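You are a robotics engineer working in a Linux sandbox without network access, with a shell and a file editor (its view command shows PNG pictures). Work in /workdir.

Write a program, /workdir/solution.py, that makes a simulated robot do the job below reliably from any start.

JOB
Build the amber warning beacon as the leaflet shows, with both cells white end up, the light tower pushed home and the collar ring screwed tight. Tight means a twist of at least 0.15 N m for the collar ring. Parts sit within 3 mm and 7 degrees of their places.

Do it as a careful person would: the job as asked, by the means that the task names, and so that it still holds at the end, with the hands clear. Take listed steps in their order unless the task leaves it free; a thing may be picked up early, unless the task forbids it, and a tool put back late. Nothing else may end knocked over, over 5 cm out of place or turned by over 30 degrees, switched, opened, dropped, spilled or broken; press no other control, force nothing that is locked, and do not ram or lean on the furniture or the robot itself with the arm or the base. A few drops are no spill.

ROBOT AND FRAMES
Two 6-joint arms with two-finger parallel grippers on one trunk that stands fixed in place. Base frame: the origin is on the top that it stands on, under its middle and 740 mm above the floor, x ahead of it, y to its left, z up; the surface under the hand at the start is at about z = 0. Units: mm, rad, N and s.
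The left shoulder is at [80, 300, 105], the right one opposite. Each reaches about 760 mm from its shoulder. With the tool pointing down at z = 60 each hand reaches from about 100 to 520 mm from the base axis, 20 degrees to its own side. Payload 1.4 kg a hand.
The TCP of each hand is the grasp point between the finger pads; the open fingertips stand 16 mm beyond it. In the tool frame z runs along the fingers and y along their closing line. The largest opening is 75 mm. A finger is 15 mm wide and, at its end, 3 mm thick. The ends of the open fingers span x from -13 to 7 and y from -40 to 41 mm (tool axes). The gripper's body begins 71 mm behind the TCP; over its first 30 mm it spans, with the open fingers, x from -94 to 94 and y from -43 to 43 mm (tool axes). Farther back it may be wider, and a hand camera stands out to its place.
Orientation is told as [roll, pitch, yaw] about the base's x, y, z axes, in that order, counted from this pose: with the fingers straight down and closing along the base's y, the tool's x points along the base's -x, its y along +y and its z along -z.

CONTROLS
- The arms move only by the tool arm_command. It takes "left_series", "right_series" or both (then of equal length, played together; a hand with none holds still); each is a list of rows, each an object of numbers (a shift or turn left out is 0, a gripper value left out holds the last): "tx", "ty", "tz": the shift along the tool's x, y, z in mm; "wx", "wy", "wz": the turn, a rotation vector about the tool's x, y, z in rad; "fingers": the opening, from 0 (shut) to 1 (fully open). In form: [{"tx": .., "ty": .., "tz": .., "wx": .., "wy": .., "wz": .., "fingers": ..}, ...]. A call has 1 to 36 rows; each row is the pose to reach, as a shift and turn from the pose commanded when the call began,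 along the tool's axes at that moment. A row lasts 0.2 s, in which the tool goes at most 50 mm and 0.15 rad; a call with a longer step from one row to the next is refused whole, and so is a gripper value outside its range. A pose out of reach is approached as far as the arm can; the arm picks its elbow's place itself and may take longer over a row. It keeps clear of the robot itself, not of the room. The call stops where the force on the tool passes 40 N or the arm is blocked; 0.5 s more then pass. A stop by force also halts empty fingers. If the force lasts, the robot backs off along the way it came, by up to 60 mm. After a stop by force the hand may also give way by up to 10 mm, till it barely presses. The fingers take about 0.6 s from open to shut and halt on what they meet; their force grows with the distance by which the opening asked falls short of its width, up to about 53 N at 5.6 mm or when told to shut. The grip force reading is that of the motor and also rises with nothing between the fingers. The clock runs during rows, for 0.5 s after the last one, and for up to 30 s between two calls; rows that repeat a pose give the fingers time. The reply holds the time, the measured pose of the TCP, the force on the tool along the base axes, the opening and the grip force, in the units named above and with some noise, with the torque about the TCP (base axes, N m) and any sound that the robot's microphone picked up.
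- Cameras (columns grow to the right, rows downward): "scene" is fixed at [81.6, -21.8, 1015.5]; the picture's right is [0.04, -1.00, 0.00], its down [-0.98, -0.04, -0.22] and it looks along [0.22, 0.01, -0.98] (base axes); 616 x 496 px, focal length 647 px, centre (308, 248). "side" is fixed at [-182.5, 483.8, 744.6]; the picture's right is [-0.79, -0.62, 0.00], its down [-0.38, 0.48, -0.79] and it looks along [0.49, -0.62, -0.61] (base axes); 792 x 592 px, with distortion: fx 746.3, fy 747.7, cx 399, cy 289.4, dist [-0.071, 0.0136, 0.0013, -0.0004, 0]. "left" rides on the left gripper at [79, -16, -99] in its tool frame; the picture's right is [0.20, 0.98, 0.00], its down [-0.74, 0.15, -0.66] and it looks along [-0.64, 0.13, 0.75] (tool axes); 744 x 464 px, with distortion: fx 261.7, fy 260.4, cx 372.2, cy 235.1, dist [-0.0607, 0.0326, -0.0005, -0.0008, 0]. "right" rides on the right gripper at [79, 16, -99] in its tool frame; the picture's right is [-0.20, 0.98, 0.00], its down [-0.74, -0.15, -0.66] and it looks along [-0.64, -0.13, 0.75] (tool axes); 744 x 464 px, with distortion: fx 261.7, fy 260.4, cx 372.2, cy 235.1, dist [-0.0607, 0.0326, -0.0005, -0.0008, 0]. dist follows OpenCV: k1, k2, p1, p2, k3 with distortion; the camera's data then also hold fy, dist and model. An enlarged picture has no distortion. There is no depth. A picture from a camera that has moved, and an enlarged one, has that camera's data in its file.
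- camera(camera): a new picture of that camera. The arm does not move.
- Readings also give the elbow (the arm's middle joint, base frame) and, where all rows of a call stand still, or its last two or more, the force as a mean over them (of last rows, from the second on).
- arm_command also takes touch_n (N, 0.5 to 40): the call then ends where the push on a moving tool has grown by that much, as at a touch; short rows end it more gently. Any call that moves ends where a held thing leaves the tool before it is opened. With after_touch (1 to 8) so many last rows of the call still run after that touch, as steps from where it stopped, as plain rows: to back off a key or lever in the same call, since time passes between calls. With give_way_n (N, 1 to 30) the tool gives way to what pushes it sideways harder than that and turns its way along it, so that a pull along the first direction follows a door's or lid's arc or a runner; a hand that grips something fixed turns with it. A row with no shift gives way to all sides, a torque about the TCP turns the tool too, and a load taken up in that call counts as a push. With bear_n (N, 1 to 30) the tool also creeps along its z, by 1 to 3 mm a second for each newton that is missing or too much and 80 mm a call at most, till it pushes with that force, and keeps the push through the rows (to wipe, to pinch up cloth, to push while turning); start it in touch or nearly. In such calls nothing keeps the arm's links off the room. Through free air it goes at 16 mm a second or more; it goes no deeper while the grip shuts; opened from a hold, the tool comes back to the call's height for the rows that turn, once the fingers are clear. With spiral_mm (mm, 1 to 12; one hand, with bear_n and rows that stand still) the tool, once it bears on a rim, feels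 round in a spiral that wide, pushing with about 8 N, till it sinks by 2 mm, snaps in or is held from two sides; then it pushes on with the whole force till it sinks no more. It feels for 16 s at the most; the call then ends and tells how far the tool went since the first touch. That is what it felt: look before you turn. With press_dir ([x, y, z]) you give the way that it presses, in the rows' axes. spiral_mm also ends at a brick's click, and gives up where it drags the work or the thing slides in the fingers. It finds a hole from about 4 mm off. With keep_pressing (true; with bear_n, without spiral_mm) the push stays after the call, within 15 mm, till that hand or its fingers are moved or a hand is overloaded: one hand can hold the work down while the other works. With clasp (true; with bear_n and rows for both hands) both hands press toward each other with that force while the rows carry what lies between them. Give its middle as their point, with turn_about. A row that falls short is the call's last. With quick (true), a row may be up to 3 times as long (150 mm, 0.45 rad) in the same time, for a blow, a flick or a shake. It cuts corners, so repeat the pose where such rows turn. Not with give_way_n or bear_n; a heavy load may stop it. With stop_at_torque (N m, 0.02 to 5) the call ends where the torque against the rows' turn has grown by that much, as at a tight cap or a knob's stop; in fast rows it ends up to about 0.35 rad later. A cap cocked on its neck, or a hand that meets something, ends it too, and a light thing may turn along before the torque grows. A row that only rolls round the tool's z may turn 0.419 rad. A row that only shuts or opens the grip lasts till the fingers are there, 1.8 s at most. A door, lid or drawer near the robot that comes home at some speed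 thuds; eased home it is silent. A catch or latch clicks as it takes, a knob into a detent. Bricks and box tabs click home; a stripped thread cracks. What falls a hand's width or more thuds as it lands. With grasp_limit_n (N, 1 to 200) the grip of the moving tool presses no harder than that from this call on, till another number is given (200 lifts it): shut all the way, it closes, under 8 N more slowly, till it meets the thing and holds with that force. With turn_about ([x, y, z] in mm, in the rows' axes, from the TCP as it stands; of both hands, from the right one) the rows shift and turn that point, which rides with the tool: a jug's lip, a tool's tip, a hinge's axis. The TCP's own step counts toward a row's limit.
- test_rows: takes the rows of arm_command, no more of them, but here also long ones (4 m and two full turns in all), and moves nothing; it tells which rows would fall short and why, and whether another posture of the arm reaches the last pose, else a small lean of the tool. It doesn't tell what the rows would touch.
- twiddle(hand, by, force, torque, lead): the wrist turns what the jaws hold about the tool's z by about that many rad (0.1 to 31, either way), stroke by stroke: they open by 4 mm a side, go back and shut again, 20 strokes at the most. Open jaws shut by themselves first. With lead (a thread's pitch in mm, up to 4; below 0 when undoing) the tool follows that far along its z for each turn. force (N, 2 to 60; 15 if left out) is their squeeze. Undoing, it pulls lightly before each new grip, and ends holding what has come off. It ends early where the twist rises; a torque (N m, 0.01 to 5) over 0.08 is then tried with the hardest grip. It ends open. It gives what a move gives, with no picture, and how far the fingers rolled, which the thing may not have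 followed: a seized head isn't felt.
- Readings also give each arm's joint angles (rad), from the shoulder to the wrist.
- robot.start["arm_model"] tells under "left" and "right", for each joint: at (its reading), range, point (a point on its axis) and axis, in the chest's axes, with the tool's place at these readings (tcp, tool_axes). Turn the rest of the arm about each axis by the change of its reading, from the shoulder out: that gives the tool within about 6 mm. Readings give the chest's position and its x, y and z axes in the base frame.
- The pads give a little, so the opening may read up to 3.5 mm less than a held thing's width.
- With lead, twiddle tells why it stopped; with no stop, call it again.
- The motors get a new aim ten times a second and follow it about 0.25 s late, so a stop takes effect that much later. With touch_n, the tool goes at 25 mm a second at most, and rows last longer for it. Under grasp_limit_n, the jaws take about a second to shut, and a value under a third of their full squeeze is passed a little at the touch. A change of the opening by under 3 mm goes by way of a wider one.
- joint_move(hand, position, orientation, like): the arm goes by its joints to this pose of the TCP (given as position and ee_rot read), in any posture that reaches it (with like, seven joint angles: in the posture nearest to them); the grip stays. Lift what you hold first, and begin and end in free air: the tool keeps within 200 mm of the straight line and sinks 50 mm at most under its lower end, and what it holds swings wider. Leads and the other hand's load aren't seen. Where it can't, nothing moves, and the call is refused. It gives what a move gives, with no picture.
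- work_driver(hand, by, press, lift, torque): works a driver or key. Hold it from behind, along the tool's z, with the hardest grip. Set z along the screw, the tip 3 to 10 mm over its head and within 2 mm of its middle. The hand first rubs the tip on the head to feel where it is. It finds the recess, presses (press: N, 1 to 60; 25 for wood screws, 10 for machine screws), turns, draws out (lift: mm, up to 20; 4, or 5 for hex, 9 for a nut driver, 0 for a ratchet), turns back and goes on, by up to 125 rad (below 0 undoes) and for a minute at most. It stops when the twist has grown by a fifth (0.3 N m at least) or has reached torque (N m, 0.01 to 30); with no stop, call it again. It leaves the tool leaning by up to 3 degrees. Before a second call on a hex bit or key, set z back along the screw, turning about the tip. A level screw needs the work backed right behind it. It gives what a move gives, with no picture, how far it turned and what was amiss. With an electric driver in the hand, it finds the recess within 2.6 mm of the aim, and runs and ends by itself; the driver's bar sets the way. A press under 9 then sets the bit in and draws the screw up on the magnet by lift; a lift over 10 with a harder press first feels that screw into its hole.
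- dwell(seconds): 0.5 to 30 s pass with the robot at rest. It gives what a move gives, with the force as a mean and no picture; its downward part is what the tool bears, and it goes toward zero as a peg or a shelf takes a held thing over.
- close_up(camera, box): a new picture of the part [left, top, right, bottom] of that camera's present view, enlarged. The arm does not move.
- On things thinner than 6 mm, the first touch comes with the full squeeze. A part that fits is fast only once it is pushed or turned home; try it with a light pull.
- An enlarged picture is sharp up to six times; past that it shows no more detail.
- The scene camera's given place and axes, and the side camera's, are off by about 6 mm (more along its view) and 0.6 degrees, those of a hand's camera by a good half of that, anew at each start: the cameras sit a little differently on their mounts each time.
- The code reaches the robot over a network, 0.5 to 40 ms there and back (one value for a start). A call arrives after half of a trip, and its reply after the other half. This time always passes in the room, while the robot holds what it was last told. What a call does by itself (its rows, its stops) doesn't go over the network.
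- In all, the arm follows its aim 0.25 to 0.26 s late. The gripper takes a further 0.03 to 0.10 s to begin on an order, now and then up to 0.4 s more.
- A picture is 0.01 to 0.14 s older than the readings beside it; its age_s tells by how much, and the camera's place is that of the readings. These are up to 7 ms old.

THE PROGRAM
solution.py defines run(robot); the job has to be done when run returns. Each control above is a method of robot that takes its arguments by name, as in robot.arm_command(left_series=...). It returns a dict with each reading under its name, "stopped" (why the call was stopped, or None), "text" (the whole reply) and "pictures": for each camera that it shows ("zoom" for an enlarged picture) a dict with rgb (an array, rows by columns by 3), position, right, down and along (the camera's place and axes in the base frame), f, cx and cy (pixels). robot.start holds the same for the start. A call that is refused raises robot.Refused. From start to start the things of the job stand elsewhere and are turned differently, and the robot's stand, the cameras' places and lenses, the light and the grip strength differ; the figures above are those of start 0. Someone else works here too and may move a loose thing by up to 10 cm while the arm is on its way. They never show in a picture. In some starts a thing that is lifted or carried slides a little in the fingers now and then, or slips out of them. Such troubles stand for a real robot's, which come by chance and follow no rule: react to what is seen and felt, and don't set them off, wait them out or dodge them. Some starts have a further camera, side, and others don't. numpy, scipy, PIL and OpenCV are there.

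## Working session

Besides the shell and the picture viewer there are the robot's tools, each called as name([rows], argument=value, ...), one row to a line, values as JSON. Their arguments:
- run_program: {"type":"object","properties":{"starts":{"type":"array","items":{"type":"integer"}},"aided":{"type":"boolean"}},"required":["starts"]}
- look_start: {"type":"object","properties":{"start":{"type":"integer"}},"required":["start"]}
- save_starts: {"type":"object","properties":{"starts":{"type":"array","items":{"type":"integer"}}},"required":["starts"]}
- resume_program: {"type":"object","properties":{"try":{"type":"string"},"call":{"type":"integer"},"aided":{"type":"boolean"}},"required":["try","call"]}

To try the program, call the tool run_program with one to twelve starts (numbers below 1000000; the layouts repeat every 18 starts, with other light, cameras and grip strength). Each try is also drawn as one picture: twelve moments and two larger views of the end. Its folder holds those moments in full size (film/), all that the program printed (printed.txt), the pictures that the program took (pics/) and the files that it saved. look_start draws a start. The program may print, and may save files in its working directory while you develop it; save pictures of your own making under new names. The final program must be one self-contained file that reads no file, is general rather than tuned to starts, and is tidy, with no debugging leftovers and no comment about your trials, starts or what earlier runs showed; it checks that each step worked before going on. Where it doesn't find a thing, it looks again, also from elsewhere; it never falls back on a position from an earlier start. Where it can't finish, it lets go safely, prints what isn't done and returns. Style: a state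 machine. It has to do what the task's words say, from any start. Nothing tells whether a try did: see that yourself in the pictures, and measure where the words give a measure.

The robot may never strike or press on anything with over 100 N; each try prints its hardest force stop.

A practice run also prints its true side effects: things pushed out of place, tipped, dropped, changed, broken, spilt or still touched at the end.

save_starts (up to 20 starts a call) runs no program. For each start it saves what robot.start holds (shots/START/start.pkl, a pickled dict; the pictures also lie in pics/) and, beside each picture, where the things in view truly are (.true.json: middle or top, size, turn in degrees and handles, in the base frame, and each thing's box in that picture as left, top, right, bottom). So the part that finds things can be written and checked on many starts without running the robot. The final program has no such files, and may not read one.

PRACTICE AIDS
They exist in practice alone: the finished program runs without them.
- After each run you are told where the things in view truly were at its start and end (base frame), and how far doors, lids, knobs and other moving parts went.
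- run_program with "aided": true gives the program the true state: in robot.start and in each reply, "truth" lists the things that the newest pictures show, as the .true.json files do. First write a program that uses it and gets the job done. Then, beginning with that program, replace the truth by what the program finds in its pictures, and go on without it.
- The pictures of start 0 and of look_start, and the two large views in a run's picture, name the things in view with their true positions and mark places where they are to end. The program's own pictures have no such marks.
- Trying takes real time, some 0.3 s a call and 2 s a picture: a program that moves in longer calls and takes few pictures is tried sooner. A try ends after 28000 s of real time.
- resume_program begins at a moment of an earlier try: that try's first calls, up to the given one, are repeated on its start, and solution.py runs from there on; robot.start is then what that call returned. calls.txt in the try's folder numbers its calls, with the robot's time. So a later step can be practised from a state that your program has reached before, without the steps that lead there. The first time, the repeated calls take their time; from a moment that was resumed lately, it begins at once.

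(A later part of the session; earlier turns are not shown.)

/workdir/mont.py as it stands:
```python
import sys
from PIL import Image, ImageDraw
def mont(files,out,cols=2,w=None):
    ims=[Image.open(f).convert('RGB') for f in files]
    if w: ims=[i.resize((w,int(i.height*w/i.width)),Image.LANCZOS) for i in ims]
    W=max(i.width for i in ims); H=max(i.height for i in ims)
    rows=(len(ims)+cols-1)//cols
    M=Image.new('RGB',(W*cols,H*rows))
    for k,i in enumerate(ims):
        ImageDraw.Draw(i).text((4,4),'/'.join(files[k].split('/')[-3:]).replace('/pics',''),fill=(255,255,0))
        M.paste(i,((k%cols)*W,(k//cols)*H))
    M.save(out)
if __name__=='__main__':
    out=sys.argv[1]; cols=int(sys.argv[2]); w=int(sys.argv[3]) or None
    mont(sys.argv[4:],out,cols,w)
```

```bash
cd /workdir && d=runs/043_start164/my; ls $d | awk -F_ '$1>=188' | tr '\n' ' '; python mont.py pics/m1.png 3 620 $d/190_*.jpg $d/194_*.jpg $d/249_*.jpg $d/251_*.jpg $d/264_*.jpg $d/268_*.jpg; sed -n '193,206p' runs/043_start164/calls.txt | cut -c1-250; awk -F'[][ ]' '$2>=272' runs/043_start164/log.txt | grep -v 'STATE\|ALIGN\|  arm r' | cut -c1-170 | head -50
```

```text
188_tower.jpg 190_base_board_tower.jpg 192_base_board_tower.jpg 194_base_board_tower.jpg 249_base_tower.jpg 251_base_tower.jpg 264_base_tower.jpg 266_base_tower.jpg 268_base_tower.jpg 281_base_tower.jpg 283_base_tower.jpg 285_base_tower.jpg 295_tower.jpg 297_tower.jpg 300_tower.jpg 303_tower.jpg 309_tower.jpg 193 310.2 s arm_command
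194 310.2 s close_up
195 313.0 s arm_command
196 314.1 s arm_command
197 315.3 s arm_command
198 316.4 s arm_command
199 317.5 s arm_command
200 318.7 s arm_command
201 319.8 s arm_command
202 321.0 s arm_command
203 322.1 s arm_command
204 323.6 s arm_command
205 324.8 s arm_command
206 325.9 s arm_command
[278 414s] press_home => False cpu 0.1
[279 415s] == CHECK tower
[279 415s] INSPECT base tower
[281 417s] look base q 0.79 n 191 moved [-0.86  0.26  0.35] [-0.   0.1  0. ] sd [2.2 2.2 1.4] -> [ 309.6 -330.2    0.4] yaw 22.7 tilt 0.1
[281 417s] look tower q 0.04 n 6 moved [ 0.13 -0.46  0.27] [-0.   0.5 -0.2] sd [1. 1. 2.] -> [ 309.9 -330.6   78.2] yaw 22.5 tilt 0.7
[281 417s] look tower q 0.30 n 8 moved [-2.59 -7.41 -1.36] [-11.8 -13.2  -3. ] sd [4. 4. 4.] -> [ 307.3 -338.    76.9] yaw 19.5 tilt 17.2
[283 421s] look base q 0.80 n 197 moved [ 1.53 -0.53  0.23] [-0.1 -0.1 -0.3] sd [3.1 3.1 1.6] -> [ 311.6 -330.8    0.2] yaw 22.5 tilt 0.2
[283 421s] look tower q 0.15 n 12 moved [-2.62 -0.82  0.14] [-0.2  0.2 -0. ] sd [2.8 2.8 2.1] -> [ 308.9 -331.4   78. ] yaw 22.5 tilt 0.4
[283 421s] look tower q 0.20 n 21 moved [-11.23   4.64  -0.03] [-17.7 -13.   -1.8] sd [4. 4. 4.] -> [ 297.7 -326.7   77.9] yaw 20.6 tilt 22.1
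[285 427s] look base q 0.81 n 209 moved [1.45 0.85 0.44] [ 0.3 -0.3  1. ] sd [5.6 5.6 1.8] -> [ 312.  -329.5    0.5] yaw 23.5 tilt 0.3
[285 427s] look tower q 0.25 n 21 moved [-14.44   8.55  -0.08] [ 1.1  0.1 12. ] sd [5.4 5.4 2.3] -> [ 297.2 -321.3   78. ] yaw 35.5 tilt 1.3
[285 427s] look tower q 0.27 n 22 moved [1.04 0.38 0.74] [ 2.9 -6.1 -1.2] sd [4. 4. 4.] -> [ 298.2 -320.9   78.7] yaw 34.4 tilt 7.5
[285 427s] !! SETBACK check the tower is not where it was expected | inspect:1834 < g:2473 < check:2332 < g:2523
[285 427s] == RECOVER tower
[285 427s] == SEARCH tower
[289 427s] scan scene cpu 10 found [('tower', 432, -271, 0.55)] lost []
[293 443s] == MEASURE tower
[293 443s] INSPECT tower
[295 447s] look tower q 0.86 n 131 moved [-2.64  1.72 -0.07] [ 0.3 -0.5 -0.2] sd [12.1 12.2  1.5] -> [ 427.5 -261.6    6.6] yaw 11.8 tilt 90.2
[295 447s] look tower q 0.79 n 118 moved [  1.81 -21.39  -0.02] [ -0.7  -0.4 179.9] sd [12.1 12.2  1.5] -> [ 432.  -284.7    6.6] yaw -79.1 tilt 89.9
[295 447s] == FETCH tower
[295 447s] DIRECT tower
[295 447s] direct => (inf, None) cpu 0.4
[295 447s] STAGED tower
[295 447s] staged => ('right', [1, -30], 'skew 26', 0.0, '[ 385.  -315.     6.6] yaw -3.9 tilt 90.0') cpu 0.5
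[295 447s] PICK right tower 
[297 454s] look tower q 0.89 n 142 moved [-0.25  1.73 -0.14] [-0.2  0.2 -0. ] sd [1.9 1.7 1.5] -> [ 427.3 -259.9    6.5] yaw 10.8 tilt 89.9
[300 456s] look tower q 0.89 n 143 moved [-0.29  0.59 -0.56] [-0.3  0.2  0. ] sd [1.6 1.5 1.4] -> [ 427.2 -260.3    6.1] yaw 10.8 tilt 89.7
[303 458s] look tower q 0.86 n 138 moved [-0.15  0.22 -0.69] [-0.4  0.2  0. ] sd [1.5 1.5 1.4] -> [ 427.2 -260.4    5.9] yaw 10.7 tilt 89.6
[306 462s] !! SETBACK fetch the tower is not where it was expected | pick:1870 < g:2473 < carry_out:2291 < fetch:2280
[306 462s] == RECOVER tower
[307 463s] == MEASURE tower
[307 463s] INSPECT tower
[309 468s] look tower q 0.89 n 143 moved [  7.59 -19.05  -0.18] [ 0.5 -0.5 -4.8] sd [12.1 12.2  1.5] -> [ 434.9 -279.5    6.5] yaw 6.8 tilt 90.4
[309 468s] look tower q 0.79 n 126 moved [  7.39 -19.01  -0.09] [ 0.4 -0.4 -4.7] sd [12.1 12.2  1.5] -> [ 434.7 -279.5    6.6] yaw 96.8 tilt 90.3
[309 468s] == FETCH tower
[309 468s] DIRECT tower
[309 468s] direct => (inf, None) cpu 0.3
[309 468s] STAGED tower
[309 468s] staged => None cpu 0.5
[309 468s] !! SETBACK fetch no way to take the tower to its place | fetch:2279 < g:2523
[309 468s] == RECOVER tower
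[309 468s] == SITE tower
[309 468s] SITE 
[309 468s] site => None cpu 39.9
[309 468s] == FETCH tower
[309 468s] DIRECT tower
[309 468s] direct => (inf, None) cpu 0.4
[309 468s] STAGED tower
[309 468s] staged => None cpu 0.3
```

View /workdir/pics/m1.png

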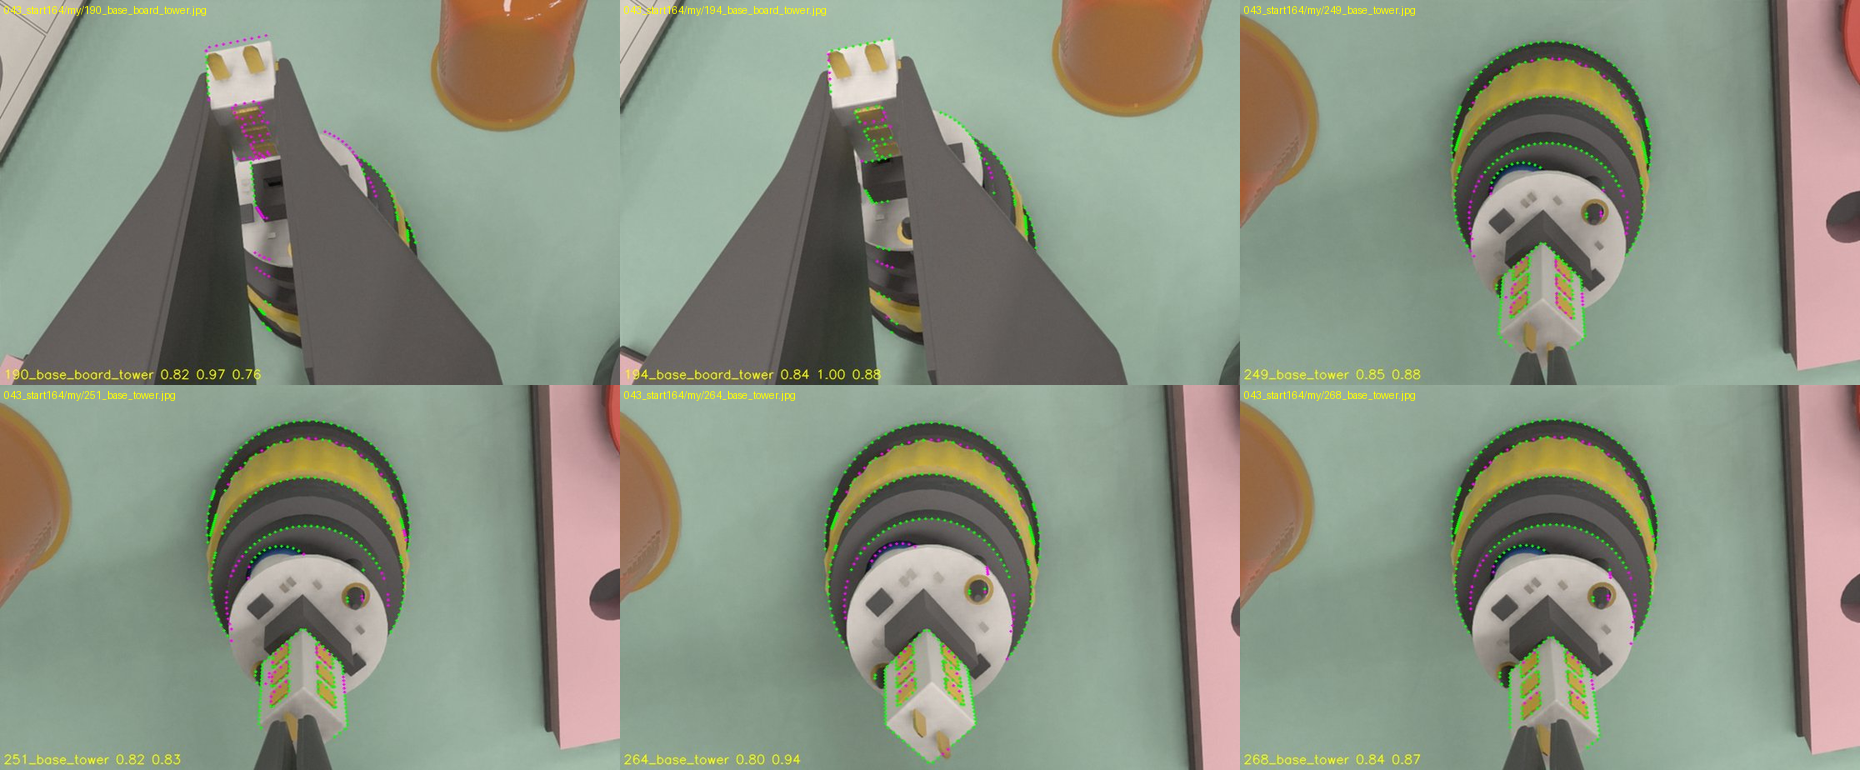

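```bash
cd /workdir && grep 'look tower\|staged =>\|direct =>\|scan\|PICK.*tower\|PUT_DOWN' runs/043_start164/log.txt | head -30 | cut -c1-330; d=runs/043_start164/my; ls $d | grep '_tower' | head -14 | tr '\n' ' '; python mont.py pics/m1.png 4 460 $(ls $d/*_tower.jpg | head -12)
```

```text
[9 0s] scan scene cpu 75 found [('base', 312, -329, 0.58), ('cell', 478, -147, 0.61), ('board', 357, -82, 0.59), ('seal', 301, -225, 0.74), ('collar', 196, -314, 0.69)] lost ['cell', 'tower', 'lens', 'holder']
[15 34s] scan scene cpu 10 found [('tower', 396, -457, 0.41), ('lens', 271, -420, 0.49)] lost ['cell', 'holder']
[22 48s] scan scene cpu 9 found [] lost ['cell', 'holder']
[28 60s] scan scene cpu 1 found [('cell', 150, -490, 0.48)] lost ['holder']
[46 89s] look tower q 0.86 n 75 moved [-3.58  1.62  0.08] [-0.1 -0.1 -0. ] sd [14.  13.5  2.4] -> [ 398.2 -460.7    6.7] yaw -133.2 tilt 90.2
[46 89s] look tower q 0.84 n 75 moved [-3.58  1.62  0.08] [-0.1 -0.1 -0. ] sd [14.  13.5  2.4] -> [ 398.2 -460.7    6.7] yaw -43.2 tilt 90.2
[73 164s] PUT_DOWN right 
[81 175s] direct => (np.float64(0.66), ('right', 0, 'skew 0', 3, False)) cpu 0.6
[115 220s] direct => (np.float64(1.62), ('right', 0, 'skew 0', 7, False)) cpu 1.2
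[145 251s] direct => (np.float64(0.31), ('right', [3, 0], 'skew 0', 0, False)) cpu 0.5
[177 288s] direct => (np.float64(2.47), ('right', [0, -24], 'skew 13', 3, False)) cpu 0.2
[177 288s] PICK right tower 
[179 292s] look tower q 0.87 n 94 moved [-1.48  0.74  1.11] [ 0.4  0.3 -0.1] sd [1.7 1.7 1.6] -> [ 397.8 -459.9    7.8] yaw -133.7 tilt 89.5
[182 294s] look tower q 0.83 n 86 moved [-1.4   0.11  0.46] [0.5 0.2 0.2] sd [1.6 1.6 1.5] -> [ 397.4 -460.6    7.1] yaw -133.6 tilt 89.5
[184 295s] look tower q 0.82 n 85 moved [-1.48  0.79  0.37] [0.6 0.2 0.1] sd [1.5 1.5 1.5] -> [ 396.7 -460.1    7.1] yaw -133.7 tilt 89.4
[188 299s] look tower q 0.92 n 46 moved [ 2.68 -1.4  -1.3 ] [-0.7 -0.7  1. ] sd [2.2 1.4 2.5] -> [ 399.2 -459.5   24.1] yaw -119.5 tilt 90.2
[190 306s] look tower q 0.76 n 38 moved [ 0.34 -1.16 -1.12] [1.4 1.6 0.2] sd [1.1 2.3 2.5] -> [ 311.4 -329.9  101.3] yaw 23.3 tilt 2.2
[192 308s] look tower q 0.88 n 44 moved [ 0.43 -1.16 -2.25] [0.3 1.3 0.1] sd [1.1 2.3 2.5] -> [ 311.2 -329.7   99. ] yaw 23.4 tilt 1.4
[194 310s] look tower q 0.88 n 45 moved [ 0.27 -0.92 -2.18] [0.5 1.4 0.1] sd [1.1 2.3 2.5] -> [ 311.  -329.8   89.7] yaw 23.5 tilt 1.3
[249 380s] look tower q 0.88 n 112 moved [ 0.86 -1.2   1.28] [-0.6  2.4  1.8] sd [1. 1. 2.] -> [ 311.5 -331.6   79. ] yaw 24.3 tilt 2.4
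[251 383s] look tower q 0.83 n 105 moved [ 0.93 -1.29  1.  ] [-0.2  2.3  1.8] sd [1. 1. 2.] -> [ 311.5 -332.5   78.6] yaw 24.3 tilt 2.3
[264 397s] look tower q 0.94 n 131 moved [ 2.99 -1.27  1.3 ] [-1.8  4.9  1.6] sd [1. 1. 2.] -> [ 312.8 -331.5   79.2] yaw 24.6 tilt 5.3
[266 399s] look tower q 0.85 n 105 moved [ 2.71 -1.16  1.18] [-1.7  5.1  2. ] sd [1. 1. 2.] -> [ 313.3 -332.    79.1] yaw 24.5 tilt 5.2
[268 402s] look tower q 0.87 n 106 moved [ 2.71 -1.26  1.16] [-1.7  5.   1.9] sd [1. 1. 2.] -> [ 313.4 -331.5   78.9] yaw 24.6 tilt 5.2
[281 417s] look tower q 0.04 n 6 moved [ 0.13 -0.46  0.27] [-0.   0.5 -0.2] sd [1. 1. 2.] -> [ 309.9 -330.6   78.2] yaw 22.5 tilt 0.7
[281 417s] look tower q 0.30 n 8 moved [-2.59 -7.41 -1.36] [-11.8 -13.2  -3. ] sd [4. 4. 4.] -> [ 307.3 -338.    76.9] yaw 19.5 tilt 17.2
[283 421s] look tower q 0.15 n 12 moved [-2.62 -0.82  0.14] [-0.2  0.2 -0. ] sd [2.8 2.8 2.1] -> [ 308.9 -331.4   78. ] yaw 22.5 tilt 0.4
[283 421s] look tower q 0.20 n 21 moved [-11.23   4.64  -0.03] [-17.7 -13.   -1.8] sd [4. 4. 4.] -> [ 297.7 -326.7   77.9] yaw 20.6 tilt 22.1
[285 427s] look tower q 0.25 n 21 moved [-14.44   8.55  -0.08] [ 1.1  0.1 12. ] sd [5.4 5.4 2.3] -> [ 297.2 -321.3   78. ] yaw 35.5 tilt 1.3
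[285 427s] look tower q 0.27 n 22 moved [1.04 0.38 0.74] [ 2.9 -6.1 -1.2] sd [4. 4. 4.] -> [ 298.2 -320.9   78.7] yaw 34.4 tilt 7.5
046_tower.jpg 179_tower.jpg 182_tower.jpg 184_tower.jpg 188_tower.jpg 190_base_board_tower.jpg 192_base_board_tower.jpg 194_base_board_tower.jpg 249_base_tower.jpg 251_base_tower.jpg 264_base_tower.jpg 266_base_tower.jpg 268_base_tower.jpg 281_base_tower.jpg 
```

View /workdir/pics/m1.png

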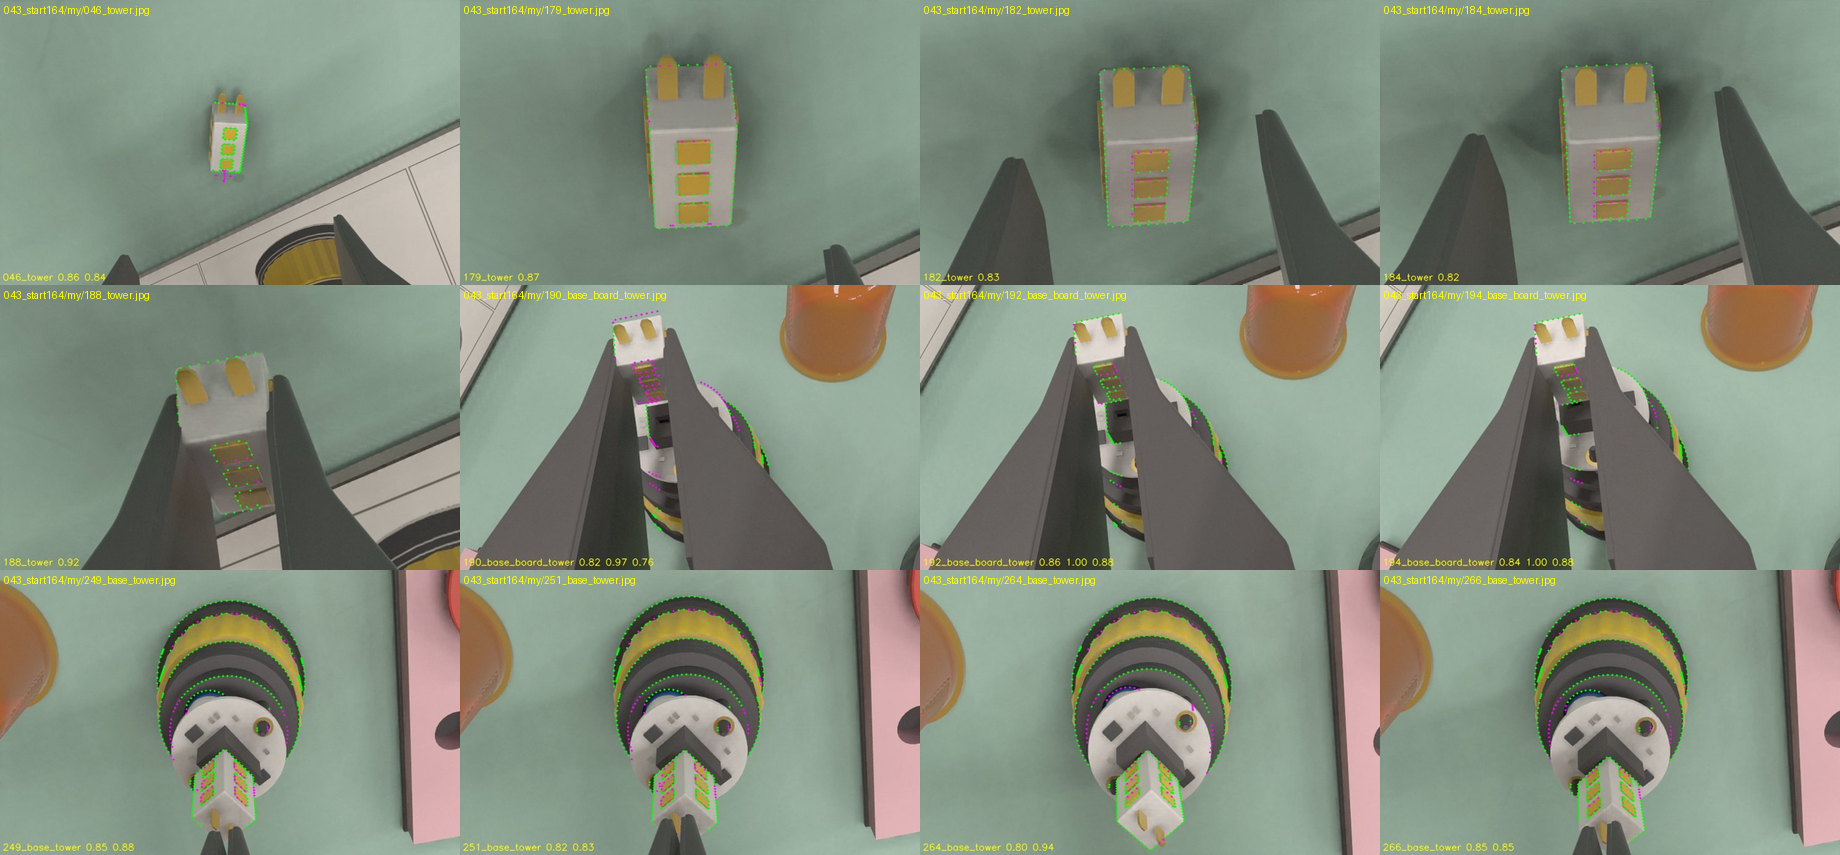

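```bash
cd /workdir && wc -l src/*.py && cat src/60_skills.py
```

```text
    29 src/00_head.py
    73 src/05_geom.py
   166 src/10_shapes.py
    97 src/12_parts.py
   176 src/20_vision.py
   328 src/30_arm.py
    83 src/35_calib.py
   205 src/40_world.py
   240 src/45_survey.py
   296 src/50_plan.py
   466 src/60_skills.py
   256 src/70_job.py
  2415 total
# ---------------------------------------------------------------- looking, taking and putting

MIN_QUALITY, RECOGNISED, GOOD = 0.45, 0.55, 0.66
PINCH = 0.95
GIVE = 0.23
GRIP_DOUBT = np.array([0.5, 0.3, 0.5, 0.015, 0.03, 0.015])
SLIP_DOUBT = np.array([2.5, 0.6, 2.5, 0.03, 0.12, 0.03])
SEAT_DOUBT = np.array([1.0, 1.0, 2.0, 0.04, 0.04, 0.04])
ASKEW = np.array([4.0, 4.0, 4.0, 0.14, 0.14, 0.14])


def turned_doubt(spread, pose):
    """The covariance, in base axes, of deviations that are given along the axes of a pose."""
    axes = np.kron(np.eye(2), pose[:3, :3])
    return (axes * spread ** 2) @ axes.T


def find_askew(view, shape, result):
    """Tries whether a thing that fits poorly has tilted; gives the better fit."""
    if result.quality >= GOOD:
        return result
    tilted = find(view, shape, result.pose, np.diag(ASKEW ** 2))
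    return tilted if tilted.quality > max(result.quality + 0.15, RECOGNISED) else result


def find_turn(view, shape, result):
    """Tries every turn of a thing that is round but for its small features; gives the best fit."""
    spread = [1, 1, 1, 0.01, 0.01, 0.1]
    poses = [fit(view, shape, result.pose @ upright(0 * UP, yaw), spread).pose for yaw in np.arange(0, shape.period, 15 * DEG)]
    return max([result] + [fit(view, shape, pose, spread, 1.0) for pose in poses], key=lambda result: result.quality)


def over(pose, height, part):
    """The pose of the tool at which the part that it holds is so high over a pose."""
    return shifted(pose, UP * height) @ inverse(part.local)


class Hands:
    """The skills that the job is made of."""

    def __init__(self, link):
        self.link = link
        self.arms = [Arm(link, "right"), Arm(link, "left")]
        self.world, self.calibration = World(self.arms), Calibration(self.arms)
        self.planner, self.base = Planner(self.world), self.world.base
        self.grip, self.width, self.pinched = None, None, PINCH_WIDTH - 0.7

    def look(self, arm, *parts, astray=0.0):
        """Measures parts in one enlarged picture; `astray` allows for their having moved by so many mm.
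        Gives their poses as they are seen from the hand, and None for a part that is not seen."""
        extra = np.diag((astray * np.array([1, 1, 0.2, 0.002, 0.002, 0.03]) / 3) ** 2)
        doubts = {part: self.doubt(arm, part) + extra for part in parts}
        pad = 2 + 3 * np.sqrt(max(max(doubt[0, 0], doubt[1, 1]) for doubt in doubts.values()))
        view, tool = arm.snap(np.vstack([part.points for part in parts]), pad), arm.pose
        fingers, results = arm.fingers, {}
        for part, doubt in doubts.items():
            view.screens = [fingers] + [(other.shape, other.pose) for other in self.world.around(part, part.middle)
                                        if other.margin < 5 and not (part.rough and other.parent is part)]
            expected = results[part.parent].pose @ part.local if part.parent in results else part.pose
            if part.parent is self.base and self.base not in results:
                doubt = doubt + self.doubt(arm, self.base)
            result = self.recognise(view, part, doubt) if part.rough else find(view, part.shape, expected, doubt)
            if part.parent or part.kind == "seal":
                level, result = result, find_askew(view, part.shape, result)
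                if result is not level and not part.parent:
                    part.rest(result.pose, ASKEW)
            if result.quality >= (RECOGNISED if part.rough else MIN_QUALITY):
                results[part] = result
        seen = {part: inverse(tool) @ result.pose for part, result in results.items()}
        for part, result in results.items():
            result.pose = arm.pose @ seen[part]
            if part is arm.held:
                seen[part] = self.update_grip(arm, result)
            elif part.mark is not None:
                shift = (result.pose - part.pose)[:2, 3]
                if shift @ np.linalg.solve((doubts[part] - extra)[:2, :2], shift) > 9:
                    part.rest(levelled(part.mark.guess, result.pose), NUDGED)
                self.calibration.add(arm, part.mark, result)
                part.margin = 0.0
        return [arm.pose @ seen[part] if part in seen else None for part in parts]

    def recognise(self, view, part, doubt):
        """Finds out how a part rests that only the fixed cameras have seen."""
        place = part.middle
        poses = [posed(part.shape, posture, place, yaw_of(part.pose @ inverse(posture))) for posture in POSTURES[part.kind]]
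        results = [find(view, self.world.figure(part), pose, doubt) for pose in poses]
        result = results[np.argmax([result.quality - 0.03 * rank for rank, result in enumerate(results)])]
        pose = min(poses, key=lambda pose: norm(twist_to(pose, result.pose)[2:5] * [1, 30, 30]))
        if part is self.base:
            result = find_turn(view, self.world.figure(part), result)
        pose = levelled(pose, result.pose)
        part.rest(shifted(pose, place - middle_of(part.shape, pose)), part.mark.spread)
        return result

    def doubt(self, arm, part):
        if part.mark is not None:
            return self.calibration.doubt(arm, part.mark)
        return turned_doubt(SLIP_DOUBT, arm.pose) if part is arm.held else np.diag(SEAT_DOUBT ** 2)

    def update_grip(self, arm, result):
        """Weighs a sighting of the held part against how it was taken. A part that has slid is taken as seen."""
        tool = arm.pose
        prior, noise = turned_doubt(GRIP_DOUBT, tool), fit_noise(result, arm.camera[:3, 3])
        change = twist_to(tool @ self.grip, result.pose)
        weighed = np.linalg.solve(prior + noise, change)
        if change @ weighed > 20:
            self.grip = arm.held.local = inverse(tool) @ result.pose
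        else:
            arm.held.local = inverse(tool) @ nudged(tool @ self.grip, prior @ weighed)
        return arm.held.local

    def must_see(self, arm, *parts, besides=()):
        """Gives the poses of parts, after a wider search if need be. Parts `besides` them may be hidden."""
        for astray in (0, 15):
            poses = self.look(arm, *besides, *parts, astray=astray)[len(besides):]
            missing = [part for part, pose in zip(parts, poses) if pose is None]
            if not missing:
                return poses
        raise Missing(missing[0])

    def visit(self, arm, viewpoint):
        self.world.travel(arm, viewpoint, FULL_OPENING)
        if len(arm.mount_fixes) < 4:
            arm.find_fingers()

    def inspect(self, *parts):
        """Looks at parts from close by, from one side after another; gives their poses as they are seen."""
        missing = parts[0]
        for arm in sorted(self.arms, key=lambda arm: not arm.calibrated):
            viewpoints = list(itertools.islice(self.planner.viewpoints(arm, parts[0]), 0, 9, 4))
            for number, viewpoint in enumerate(viewpoints):
                self.visit(arm, viewpoint)
                poses = self.look(arm, *parts, astray=8 * number)
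                missing = next((part for part, pose in zip(parts, poses) if pose is None), None)
                if missing is None:
                    if not arm.calibrated:
                        self.calibrate(arm, parts[0])
                    return poses
            if viewpoints:
                break
        raise Missing(missing)

    def calibrate(self, arm, part):
        """Looks at a part from several sides."""
        for yaw in (-0.9, 0.9, 0.0):
            viewpoint = next(self.planner.viewpoints(arm, part, [yaw]), None)
            if viewpoint is not None:
                self.visit(arm, viewpoint)
                self.must_see(arm, part)
        if not arm.mount_fixes:
            raise Setback(f"the {arm.side} hand's camera does not make out the fingers")
        arm.calibrated = True

    def surround(self, arm, part, grasp):
        """Brings the open fingers down round a part, look by look; gives its pose."""
        planned = part.pose
        self.world.travel(arm, shifted(planned @ grasp.approach, UP * grasp.rise), grasp.opening)
        arm.open_to(grasp.opening)
        pose, = self.must_see(arm, part)
        if norm(twist_to(planned, part.pose)[:5] * [0.6, 0.6, 1, 30, 30]) > 6:
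            raise Setback(f"the {part.kind} does not lie as was thought")
        if norm(twist_to(arm.pose, shifted(pose @ grasp.approach, UP * grasp.rise))[:3]) > 1.5:
            arm.glide(shifted(pose @ grasp.approach, UP * grasp.rise), tolerance=2.0)
        arm.glide(shifted(pose @ grasp.approach, UP * 4))
        pose, = self.must_see(arm, part)
        arm.glide(pose @ grasp.approach, step=3, tolerance=0.8)
        pose, = self.must_see(arm, part)
        if norm(twist_to(arm.pose, pose @ grasp.approach)[:3]) > 3:
            raise Setback(f"the fingers are not round the {part.kind}")
        return pose if part.mark is None else nudged(pose, 0.5 * twist_to(pose, part.pose))

    def pick(self, arm, part, grasp):
        pose = self.surround(arm, part, grasp)
        self.close(arm, grasp.width, HANDLING[part.kind].force)
        if not max(grasp.width - 5, 0.2 * grasp.width) < arm.opening < grasp.width + 2.5:
            arm.open_to(grasp.opening)
            raise Missing(part)
        part.ride(arm, pose @ grasp.approach @ inverse(grasp.local))
        part.local[:3, 3] -= [0, apply(part.local, grasp.local[:3, 3])[1], 0]
        arm.held, self.grip, self.width = part, part.local, arm.opening
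        arm.rise(grasp.rise, step=8)
        self.must_see(arm, part)

    def unseat(self, arm, part, grasp, spot):
        """Lifts the seal ring off its boss and lets it down over a spot close by. A pinch does not hold it for long,
        so this is done without a pause."""
        pose = self.surround(arm, part, grasp)
        self.pinch(arm)
        start, shift = arm.pose, (spot - part.pose)[:3, 3]
        for step, pace in ((UP * PINCH_LIFT, 45), (shift * [1, 1, 0] + UP * PINCH_LIFT, 25), (shift, 12)):
            arm.glide(shifted(start, step), pace)
        self.release(arm, 12)
        part.rest(upright(spot[:3, 3] - UP * (PINCH_DEPTH + 2.7)), ROUGH)
        self.withdraw(arm)
        if all(self.look(arm, part)[0] is None for _ in range(2)):
            part.rest(pose, ROUGH)
            raise Setback(f"the {part.kind} has not come off its boss")

    def close(self, arm, width, force):
        """Closes the fingers on something this wide."""
        arm.stay(2, width + 4.5)
        arm.stay(1, 0, grasp_limit_n=force)

    def pinch(self, arm):
        """Closes the fingers anew until they barely press; the seal ring squashes and slides out of a firmer grip."""
        for attempt in range(24):
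            arm.stay(2, PINCH_WIDTH + 4.5)
            forces = []
            for fingers in (self.pinched, None, None):
                arm.stay(1, fingers)
                forces.append(arm.grip_force)
            force = np.mean(forces[1:])
            if PINCH - 0.55 < force < PINCH + 0.55 + 0.03 * attempt and forces[0] < force + 1:
                return
            self.pinched = np.clip(self.pinched + np.clip((force - PINCH) / 11, -0.1, 0.3), PINCH_WIDTH - 2.2, PINCH_WIDTH + 0.8)

    def holds(self, arm):
        """Whether the part that was taken is still between the fingers."""
        return arm.opening > max(self.width - 4, self.width / 2)

    def release(self, arm, spare):
        """Opens the fingers by so much; the grip is let off before its limit is lifted."""
        opening, arm.held = min(arm.opening + spare, FULL_OPENING), None
        arm.stay(2, opening)
        arm.stay(1, opening, grasp_limit_n=NO_LIMIT)
        arm.open_to(opening)

    def withdraw(self, arm):
        """Draws the hand, with what it holds, straight up until it is above everything that is close to it."""
        load = arm.held and (arm.held.shape, arm.held.local)
        hand = self.world.hand(arm, arm.joints, arm.opening, load)
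        near = [part for part in self.world.parts if not carried_by(part, [arm]) and not part.lost
                and norm(part.middle[:2] - arm.pose[:2, 3]) < 50]
        height = max([part.points[:, 2].max() for part in near], default=20) + 12 - lowest(hand)
        if height > 0:
            arm.rise(height)

    def put_down(self, arm, spot):
        part = arm.held
        self.world.travel(arm, over(spot, HOVER, part))
        self.look(arm, part)
        arm.glide(over(spot, 4, part))
        arm.glide(over(spot, -0.5, part), step=2, adapt=False)
        self.release(arm, min(HANDLING[part.kind].spare, 12))
        part.rest(spot, NUDGED * [2, 2, 1, 1, 1, 2])
        self.withdraw(arm)
        self.must_see(arm, part)

    def target(self, arm, part):
        """Looks at the held part and at what it goes on, and gives its seat as seen from the hand. The board is of
        no help when it is seen edge on."""
        if part.kind == "tower" and unit(arm.camera[:3, 3] - part.pose[:3, 3])[2] > 0.4:
            board = self.world.part("board")
            pose, _ = self.must_see(arm, board, part, besides=[self.base])
            turn = np.pi * round((yaw_of(part.seat) - yaw_of(board.local)) / np.pi)
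            return upright(apply(pose, UP * SOCKET_TOP), yaw_of(pose) + turn)
        return self.must_see(arm, self.base, part)[0] @ part.seat

    def align(self, arm, part, height, tolerance, bias=0.0):
        """Corrects, look by look, until the held part is right over its seat, shifted by `bias`; gives that place."""
        lever = {"board": 14, "tower": 4}.get(part.kind, 0)
        for _ in range(10):
            target = shifted(self.target(arm, part), bias)
            twist = twist_to(part.pose, shifted(target, UP * height))
            if norm(twist[:2]) + lever * abs(twist[5]) < tolerance and abs(twist[2]) < 1.8 and norm(twist[3:5]) < 0.035:
                return target
            if self.planner.strain(arm, over(target, height, part), arm.opening, 0.2, skip=[part]) == np.inf:
                raise Setback(f"the {part.kind} cannot be brought over its seat as it is held")
            arm.glide(over(target, height, part), step=5)
            tolerance *= 1.12
        raise Setback(f"the {part.kind} cannot be lined up with its seat")

    def insert(self, arm, part, release):
        """Lowers the held part, step by step and under the eye of the hand's camera, to `release` mm over its seat."""
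        *stops, last = HANDLING[part.kind].stops
        self.world.travel(arm, over(self.base.pose @ part.seat, stops[0], part))
        for height, below in zip(stops, stops[1:] + [last]):
            arm.glide(over(self.align(arm, part, height, 1.5 if height == stops[0] else 0.9), below, part), step=5)
        target = self.enter(arm, part) if HANDLING[part.kind].entry else self.align(arm, part, last, 0.45)
        if (part.pose - target)[2, 3] > release + 0.5:
            arm.glide(over(target, release, part), step=2, adapt=False)
        self.unsettle()

    def enter(self, arm, part):
        """Lowers the held part past the rim on which it could catch, and gives its seat. If it does catch, its
        height is known, which tells how far the camera has misjudged it along the line of sight."""
        handling, misjudged, sight = HANDLING[part.kind], 0.0, 0 * UP
        for feel in (0, 0, 1.2, -1.2, 2.4, -2.4):
            target = self.align(arm, part, handling.stops[-1], 0.45, (misjudged + feel) * sight * [1, 1, 0])
            arm.glide(over(target, handling.entry - 5.3, part), step=1.5, adapt=False)
            seat = self.target(arm, part)
            height, sight = (part.pose - seat)[2, 3], unit(part.pose[:3, 3] - arm.camera[:3, 3])
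            if height < handling.entry - 2:
                return target
            misjudged = np.clip((height - handling.entry) / sight[2], -1.5, 1.5)
            arm.rise(handling.stops[-1] + 1 - height, step=3)
        raise Setback(f"the {part.kind} does not go in")

    def unsettle(self):
        """The base has been touched, and may stand a little differently now."""
        self.base.rest(levelled(self.base.mark.guess, self.base.pose), NUDGED)
        self.base.margin = 0.0

    def press_home(self, arm, pose):
        """Pushes straight down on the thing at this pose, harder and harder; tells whether it was heard to snap in."""
        start, point, self.link.sounds = arm.pose, pose[:3, 3], []

        def level():
            return frame([*start[:2, 3], arm.pose[2, 3] - 0.5], start[:3, :3])

        for force in (3, 6, 8, 10, 12, 14, 17, 20):
            arm.push(level(), force, point)
            if self.link.sounds:
                arm.push(level(), force + 4, point)
                break
        arm.push(shifted(level(), UP * (0.5 + GIVE * force)), 0, point)
        return any("snap" in sound or "click" in sound for sound in self.link.sounds)

    def plug(self, arm, part):
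        """Pushes the held tower home; tells whether it snapped in. Blades that stand beside their slots are slid
        about. They are not lifted, because they take the board along as soon as they are in."""
        start, axes = arm.pose, (self.base.pose @ part.seat)[:3, :2]
        for shift in ((0, 0), (0, 2.2), (0, -2.2), (3, 0), (-3, 0)):
            if any(shift):
                arm.push(frame([*(start[:3, 3] + axes @ shift)[:2], arm.pose[2, 3]], start[:3, :3]), 1.5, part.pose[:3, 3])
            if self.press_home(arm, part.pose):
                return True
        return False

    def press_on(self, arm, part):
        """Pushes a part home with the fingertips on its top."""
        yaws, top = self.planner.stroke(arm), self.world.top(part)
        self.world.travel(arm, self.planner.astride(yaws[len(yaws) // 2], top + 14), 3)
        for height in (6, 0.5):
            axis = upright(self.must_see(arm, self.base, part)[1][:3, 3] * [1, 1, 0])
            arm.glide(self.planner.astride(yaws[len(yaws) // 2], top + height, axis), step=3)
        self.press_home(arm, shifted(axis, UP * top))
        self.unsettle()
        self.withdraw(arm)

    def set_on_thread(self, arm, part):
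        """Lets the held collar sink until it rests on the thread."""
        start = arm.pose
        for _ in range(3):
            arm.push(frame([*start[:2, 3], arm.pose[2, 3] - 1.5], start[:3, :3]), 2, part.pose[:3, 3], rows=2)
        arm.push(frame([*start[:2, 3], arm.pose[2, 3] + 0.5], start[:3, :3]), 0, part.pose[:3, 3], rows=1)

    def straddle(self, arm, yaw, tips, opening):
        """Brings the open fingers down on both sides of the beacon; gives the base's pose as seen from there."""
        outward, tool = self.planner.outward(arm), arm.pose
        height, now = tool[2, 3] - FINGERTIP, outward + wrapped(yaw_of(tool @ frame(rotation=TOOL_DOWN)) - outward)
        if norm(twist_to(tool, self.planner.astride(now, height))[[0, 1, 3, 4]] * [1, 1, 50, 50]) < 6:
            arm.open_to(opening)
            yaws = np.linspace(now, yaw, int(abs(yaw - now) / (7.5 * DEG)) + 2)[1:]
            path = [arm.joints_for(self.planner.astride(between, height)) for between in yaws]
            if any(q is None for q in path) or arm.play(path):
                raise Setback(f"the {arm.side} hand could not turn about the beacon")
        else:
            self.withdraw(arm)
            self.world.travel(arm, self.planner.astride(yaw, self.world.top(self.base) + 8), opening)
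            arm.open_to(opening)
        for tolerance in (None, 0.8) if arm.pose[2, 3] - FINGERTIP > tips + 10 else (0.8,):
            pose = upright(self.must_see(arm, self.base)[0][:3, 3])
            arm.glide(self.planner.astride(yaw, tips + (0 if tolerance else 8), pose), step=8, tolerance=tolerance)
        return pose

    def centre_seal(self, arm):
        """Closes the fingers lightly on the thread below the seal ring, which pushes it to the middle; twice, crosswise."""
        yaws = self.planner.stroke(arm)
        for index in (max(len(yaws) // 2 - 7, 0), min(len(yaws) // 2 + 8, len(yaws) - 1)):
            self.straddle(arm, yaws[index], 41, 70)
            arm.stay(1, 0, grasp_limit_n=8)
            self.release(arm, 20)
            self.unsettle()
        arm.rise(34)


# ---------------------------------------------------------------- screwing the collar

FREE_PRESS, HARD_PRESS = 8.0, 21.0
SNUG, JAMMED, TIGHT, AMPLE = 0.09, 0.2, 0.24, 0.34
COLLAR_HOME = 35.0


class Screwing:
    """Turns the collar stroke by stroke. The hand presses down so that the mat holds the base, and the twist is
    told by how far the soft wrist trails its aim, less what it trails while the collar runs free."""

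    def __init__(self, hands, arm):
        self.hands, self.arm, self.planner = hands, arm, hands.planner
        self.collar, self.base = hands.world.part("collar"), hands.base
        self.free_lags, self.turned, self.axis = [], 0.0, None

    def height(self):
        """Measures the collar; gives the height of its foot on the base."""
        base, collar = self.hands.must_see(self.arm, self.base, self.collar)
        self.collar.local = self.collar.seat = frame(UP * (inverse(base) @ collar)[2, 3])
        return self.collar.local[2, 3]

    def take(self, yaw):
        self.axis = self.hands.straddle(self.arm, yaw, self.collar.local[2, 3] + HANDLING["collar"].tips, 71)
        self.hands.close(self.arm, HANDLING["collar"].width, NO_LIMIT)
        if abs(self.arm.opening - HANDLING["collar"].width) > 4:
            self.leave()
            raise Setback("the fingers did not close on the collar")

    def leave(self):
        """Takes the press and the twist off, and lets go."""
        arm = self.arm
        yaw, tips = yaw_of(arm.pose @ frame(rotation=TOOL_DOWN)), arm.pose[2, 3] - FINGERTIP - self.axis[2, 3]
        q = arm.joints_for(self.planner.astride(yaw, tips + 1, self.axis))
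        arm.play([arm.joints if q is None else q] * 2, adapt=False)
        self.hands.release(arm, 13.5)
        self.hands.unsettle()

    def turn(self, yaws, press):
        """Turns through these yaws; gives the twist in N m by which the wrist then trails, clockwise."""
        arm, tips = self.arm, self.arm.pose[2, 3] - FINGERTIP - self.axis[2, 3] - 0.3
        path = [arm.joints_for(self.planner.astride(yaw, tips, self.axis)) for yaw in yaws]
        if any(q is None for q in path) or arm.play([arm.straining(q, press, self.axis[:3, 3]) for q in path], adapt=False):
            self.leave()
            raise Setback("the hand was stopped while it turned the collar")
        return STIFFNESS[5] * (arm.solve(arm.command, strict=False)[5] - arm.joints[5])

    def twist(self, lag):
        return lag - (np.median(self.free_lags) if len(self.free_lags) > 3 else 0.15)

    def run_down(self):
        """One stroke; tells whether the collar has begun to bind."""
        yaws, binds = self.planner.stroke(self.arm), False
        self.take(yaws[0])
        for piece in np.array_split(yaws[1:], round(len(yaws) / 6)):
            lag = self.turn(piece, FREE_PRESS if self.turned > np.pi else FREE_PRESS / 2)
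            self.turned += len(piece) * 6 * DEG
            binds = self.twist(lag) > (SNUG if self.collar.local[2, 3] < COLLAR_HOME + 1.8 else JAMMED)
            if binds:
                break
            self.free_lags.append(lag)
        self.leave()
        return binds

    def back_off(self):
        """Undoes the collar until it has dropped back to the start of the thread."""
        while self.turned > -np.pi / 2:
            yaws = self.planner.stroke(self.arm)[::-1]
            self.take(yaws[0])
            for piece in np.array_split(yaws[1:], 3):
                self.turn(piece, FREE_PRESS)
            self.leave()
            self.turned -= abs(yaws[-1] - yaws[0])
        self.turned = 0.0

    def tighten(self):
        """Turns on in small steps under a hard press; gives the twist that the collar has taken."""
        yaws, twists = self.planner.stroke(self.arm), [0.0]
        start = yaws[max(len(yaws) // 2 - 5, 0)]
        self.take(start)
        for press in np.linspace(0, HARD_PRESS, 4)[1:]:
            self.turn([start] * 2, press)
        for yaw in np.arange(start, max(start - 64 * DEG, yaws[-1]), -4 * DEG)[1:]:
            twists.append(self.twist(self.turn([yaw] * 2, HARD_PRESS)))
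            if min(twists[-2:]) > AMPLE or sum(twist > TIGHT for twist in twists) > 4:
                break
        self.turn([yaw_of(self.arm.pose @ frame(rotation=TOOL_DOWN))] * 2, HARD_PRESS / 2)
        self.leave()
        return float(np.mean(twists[-2:]))
```

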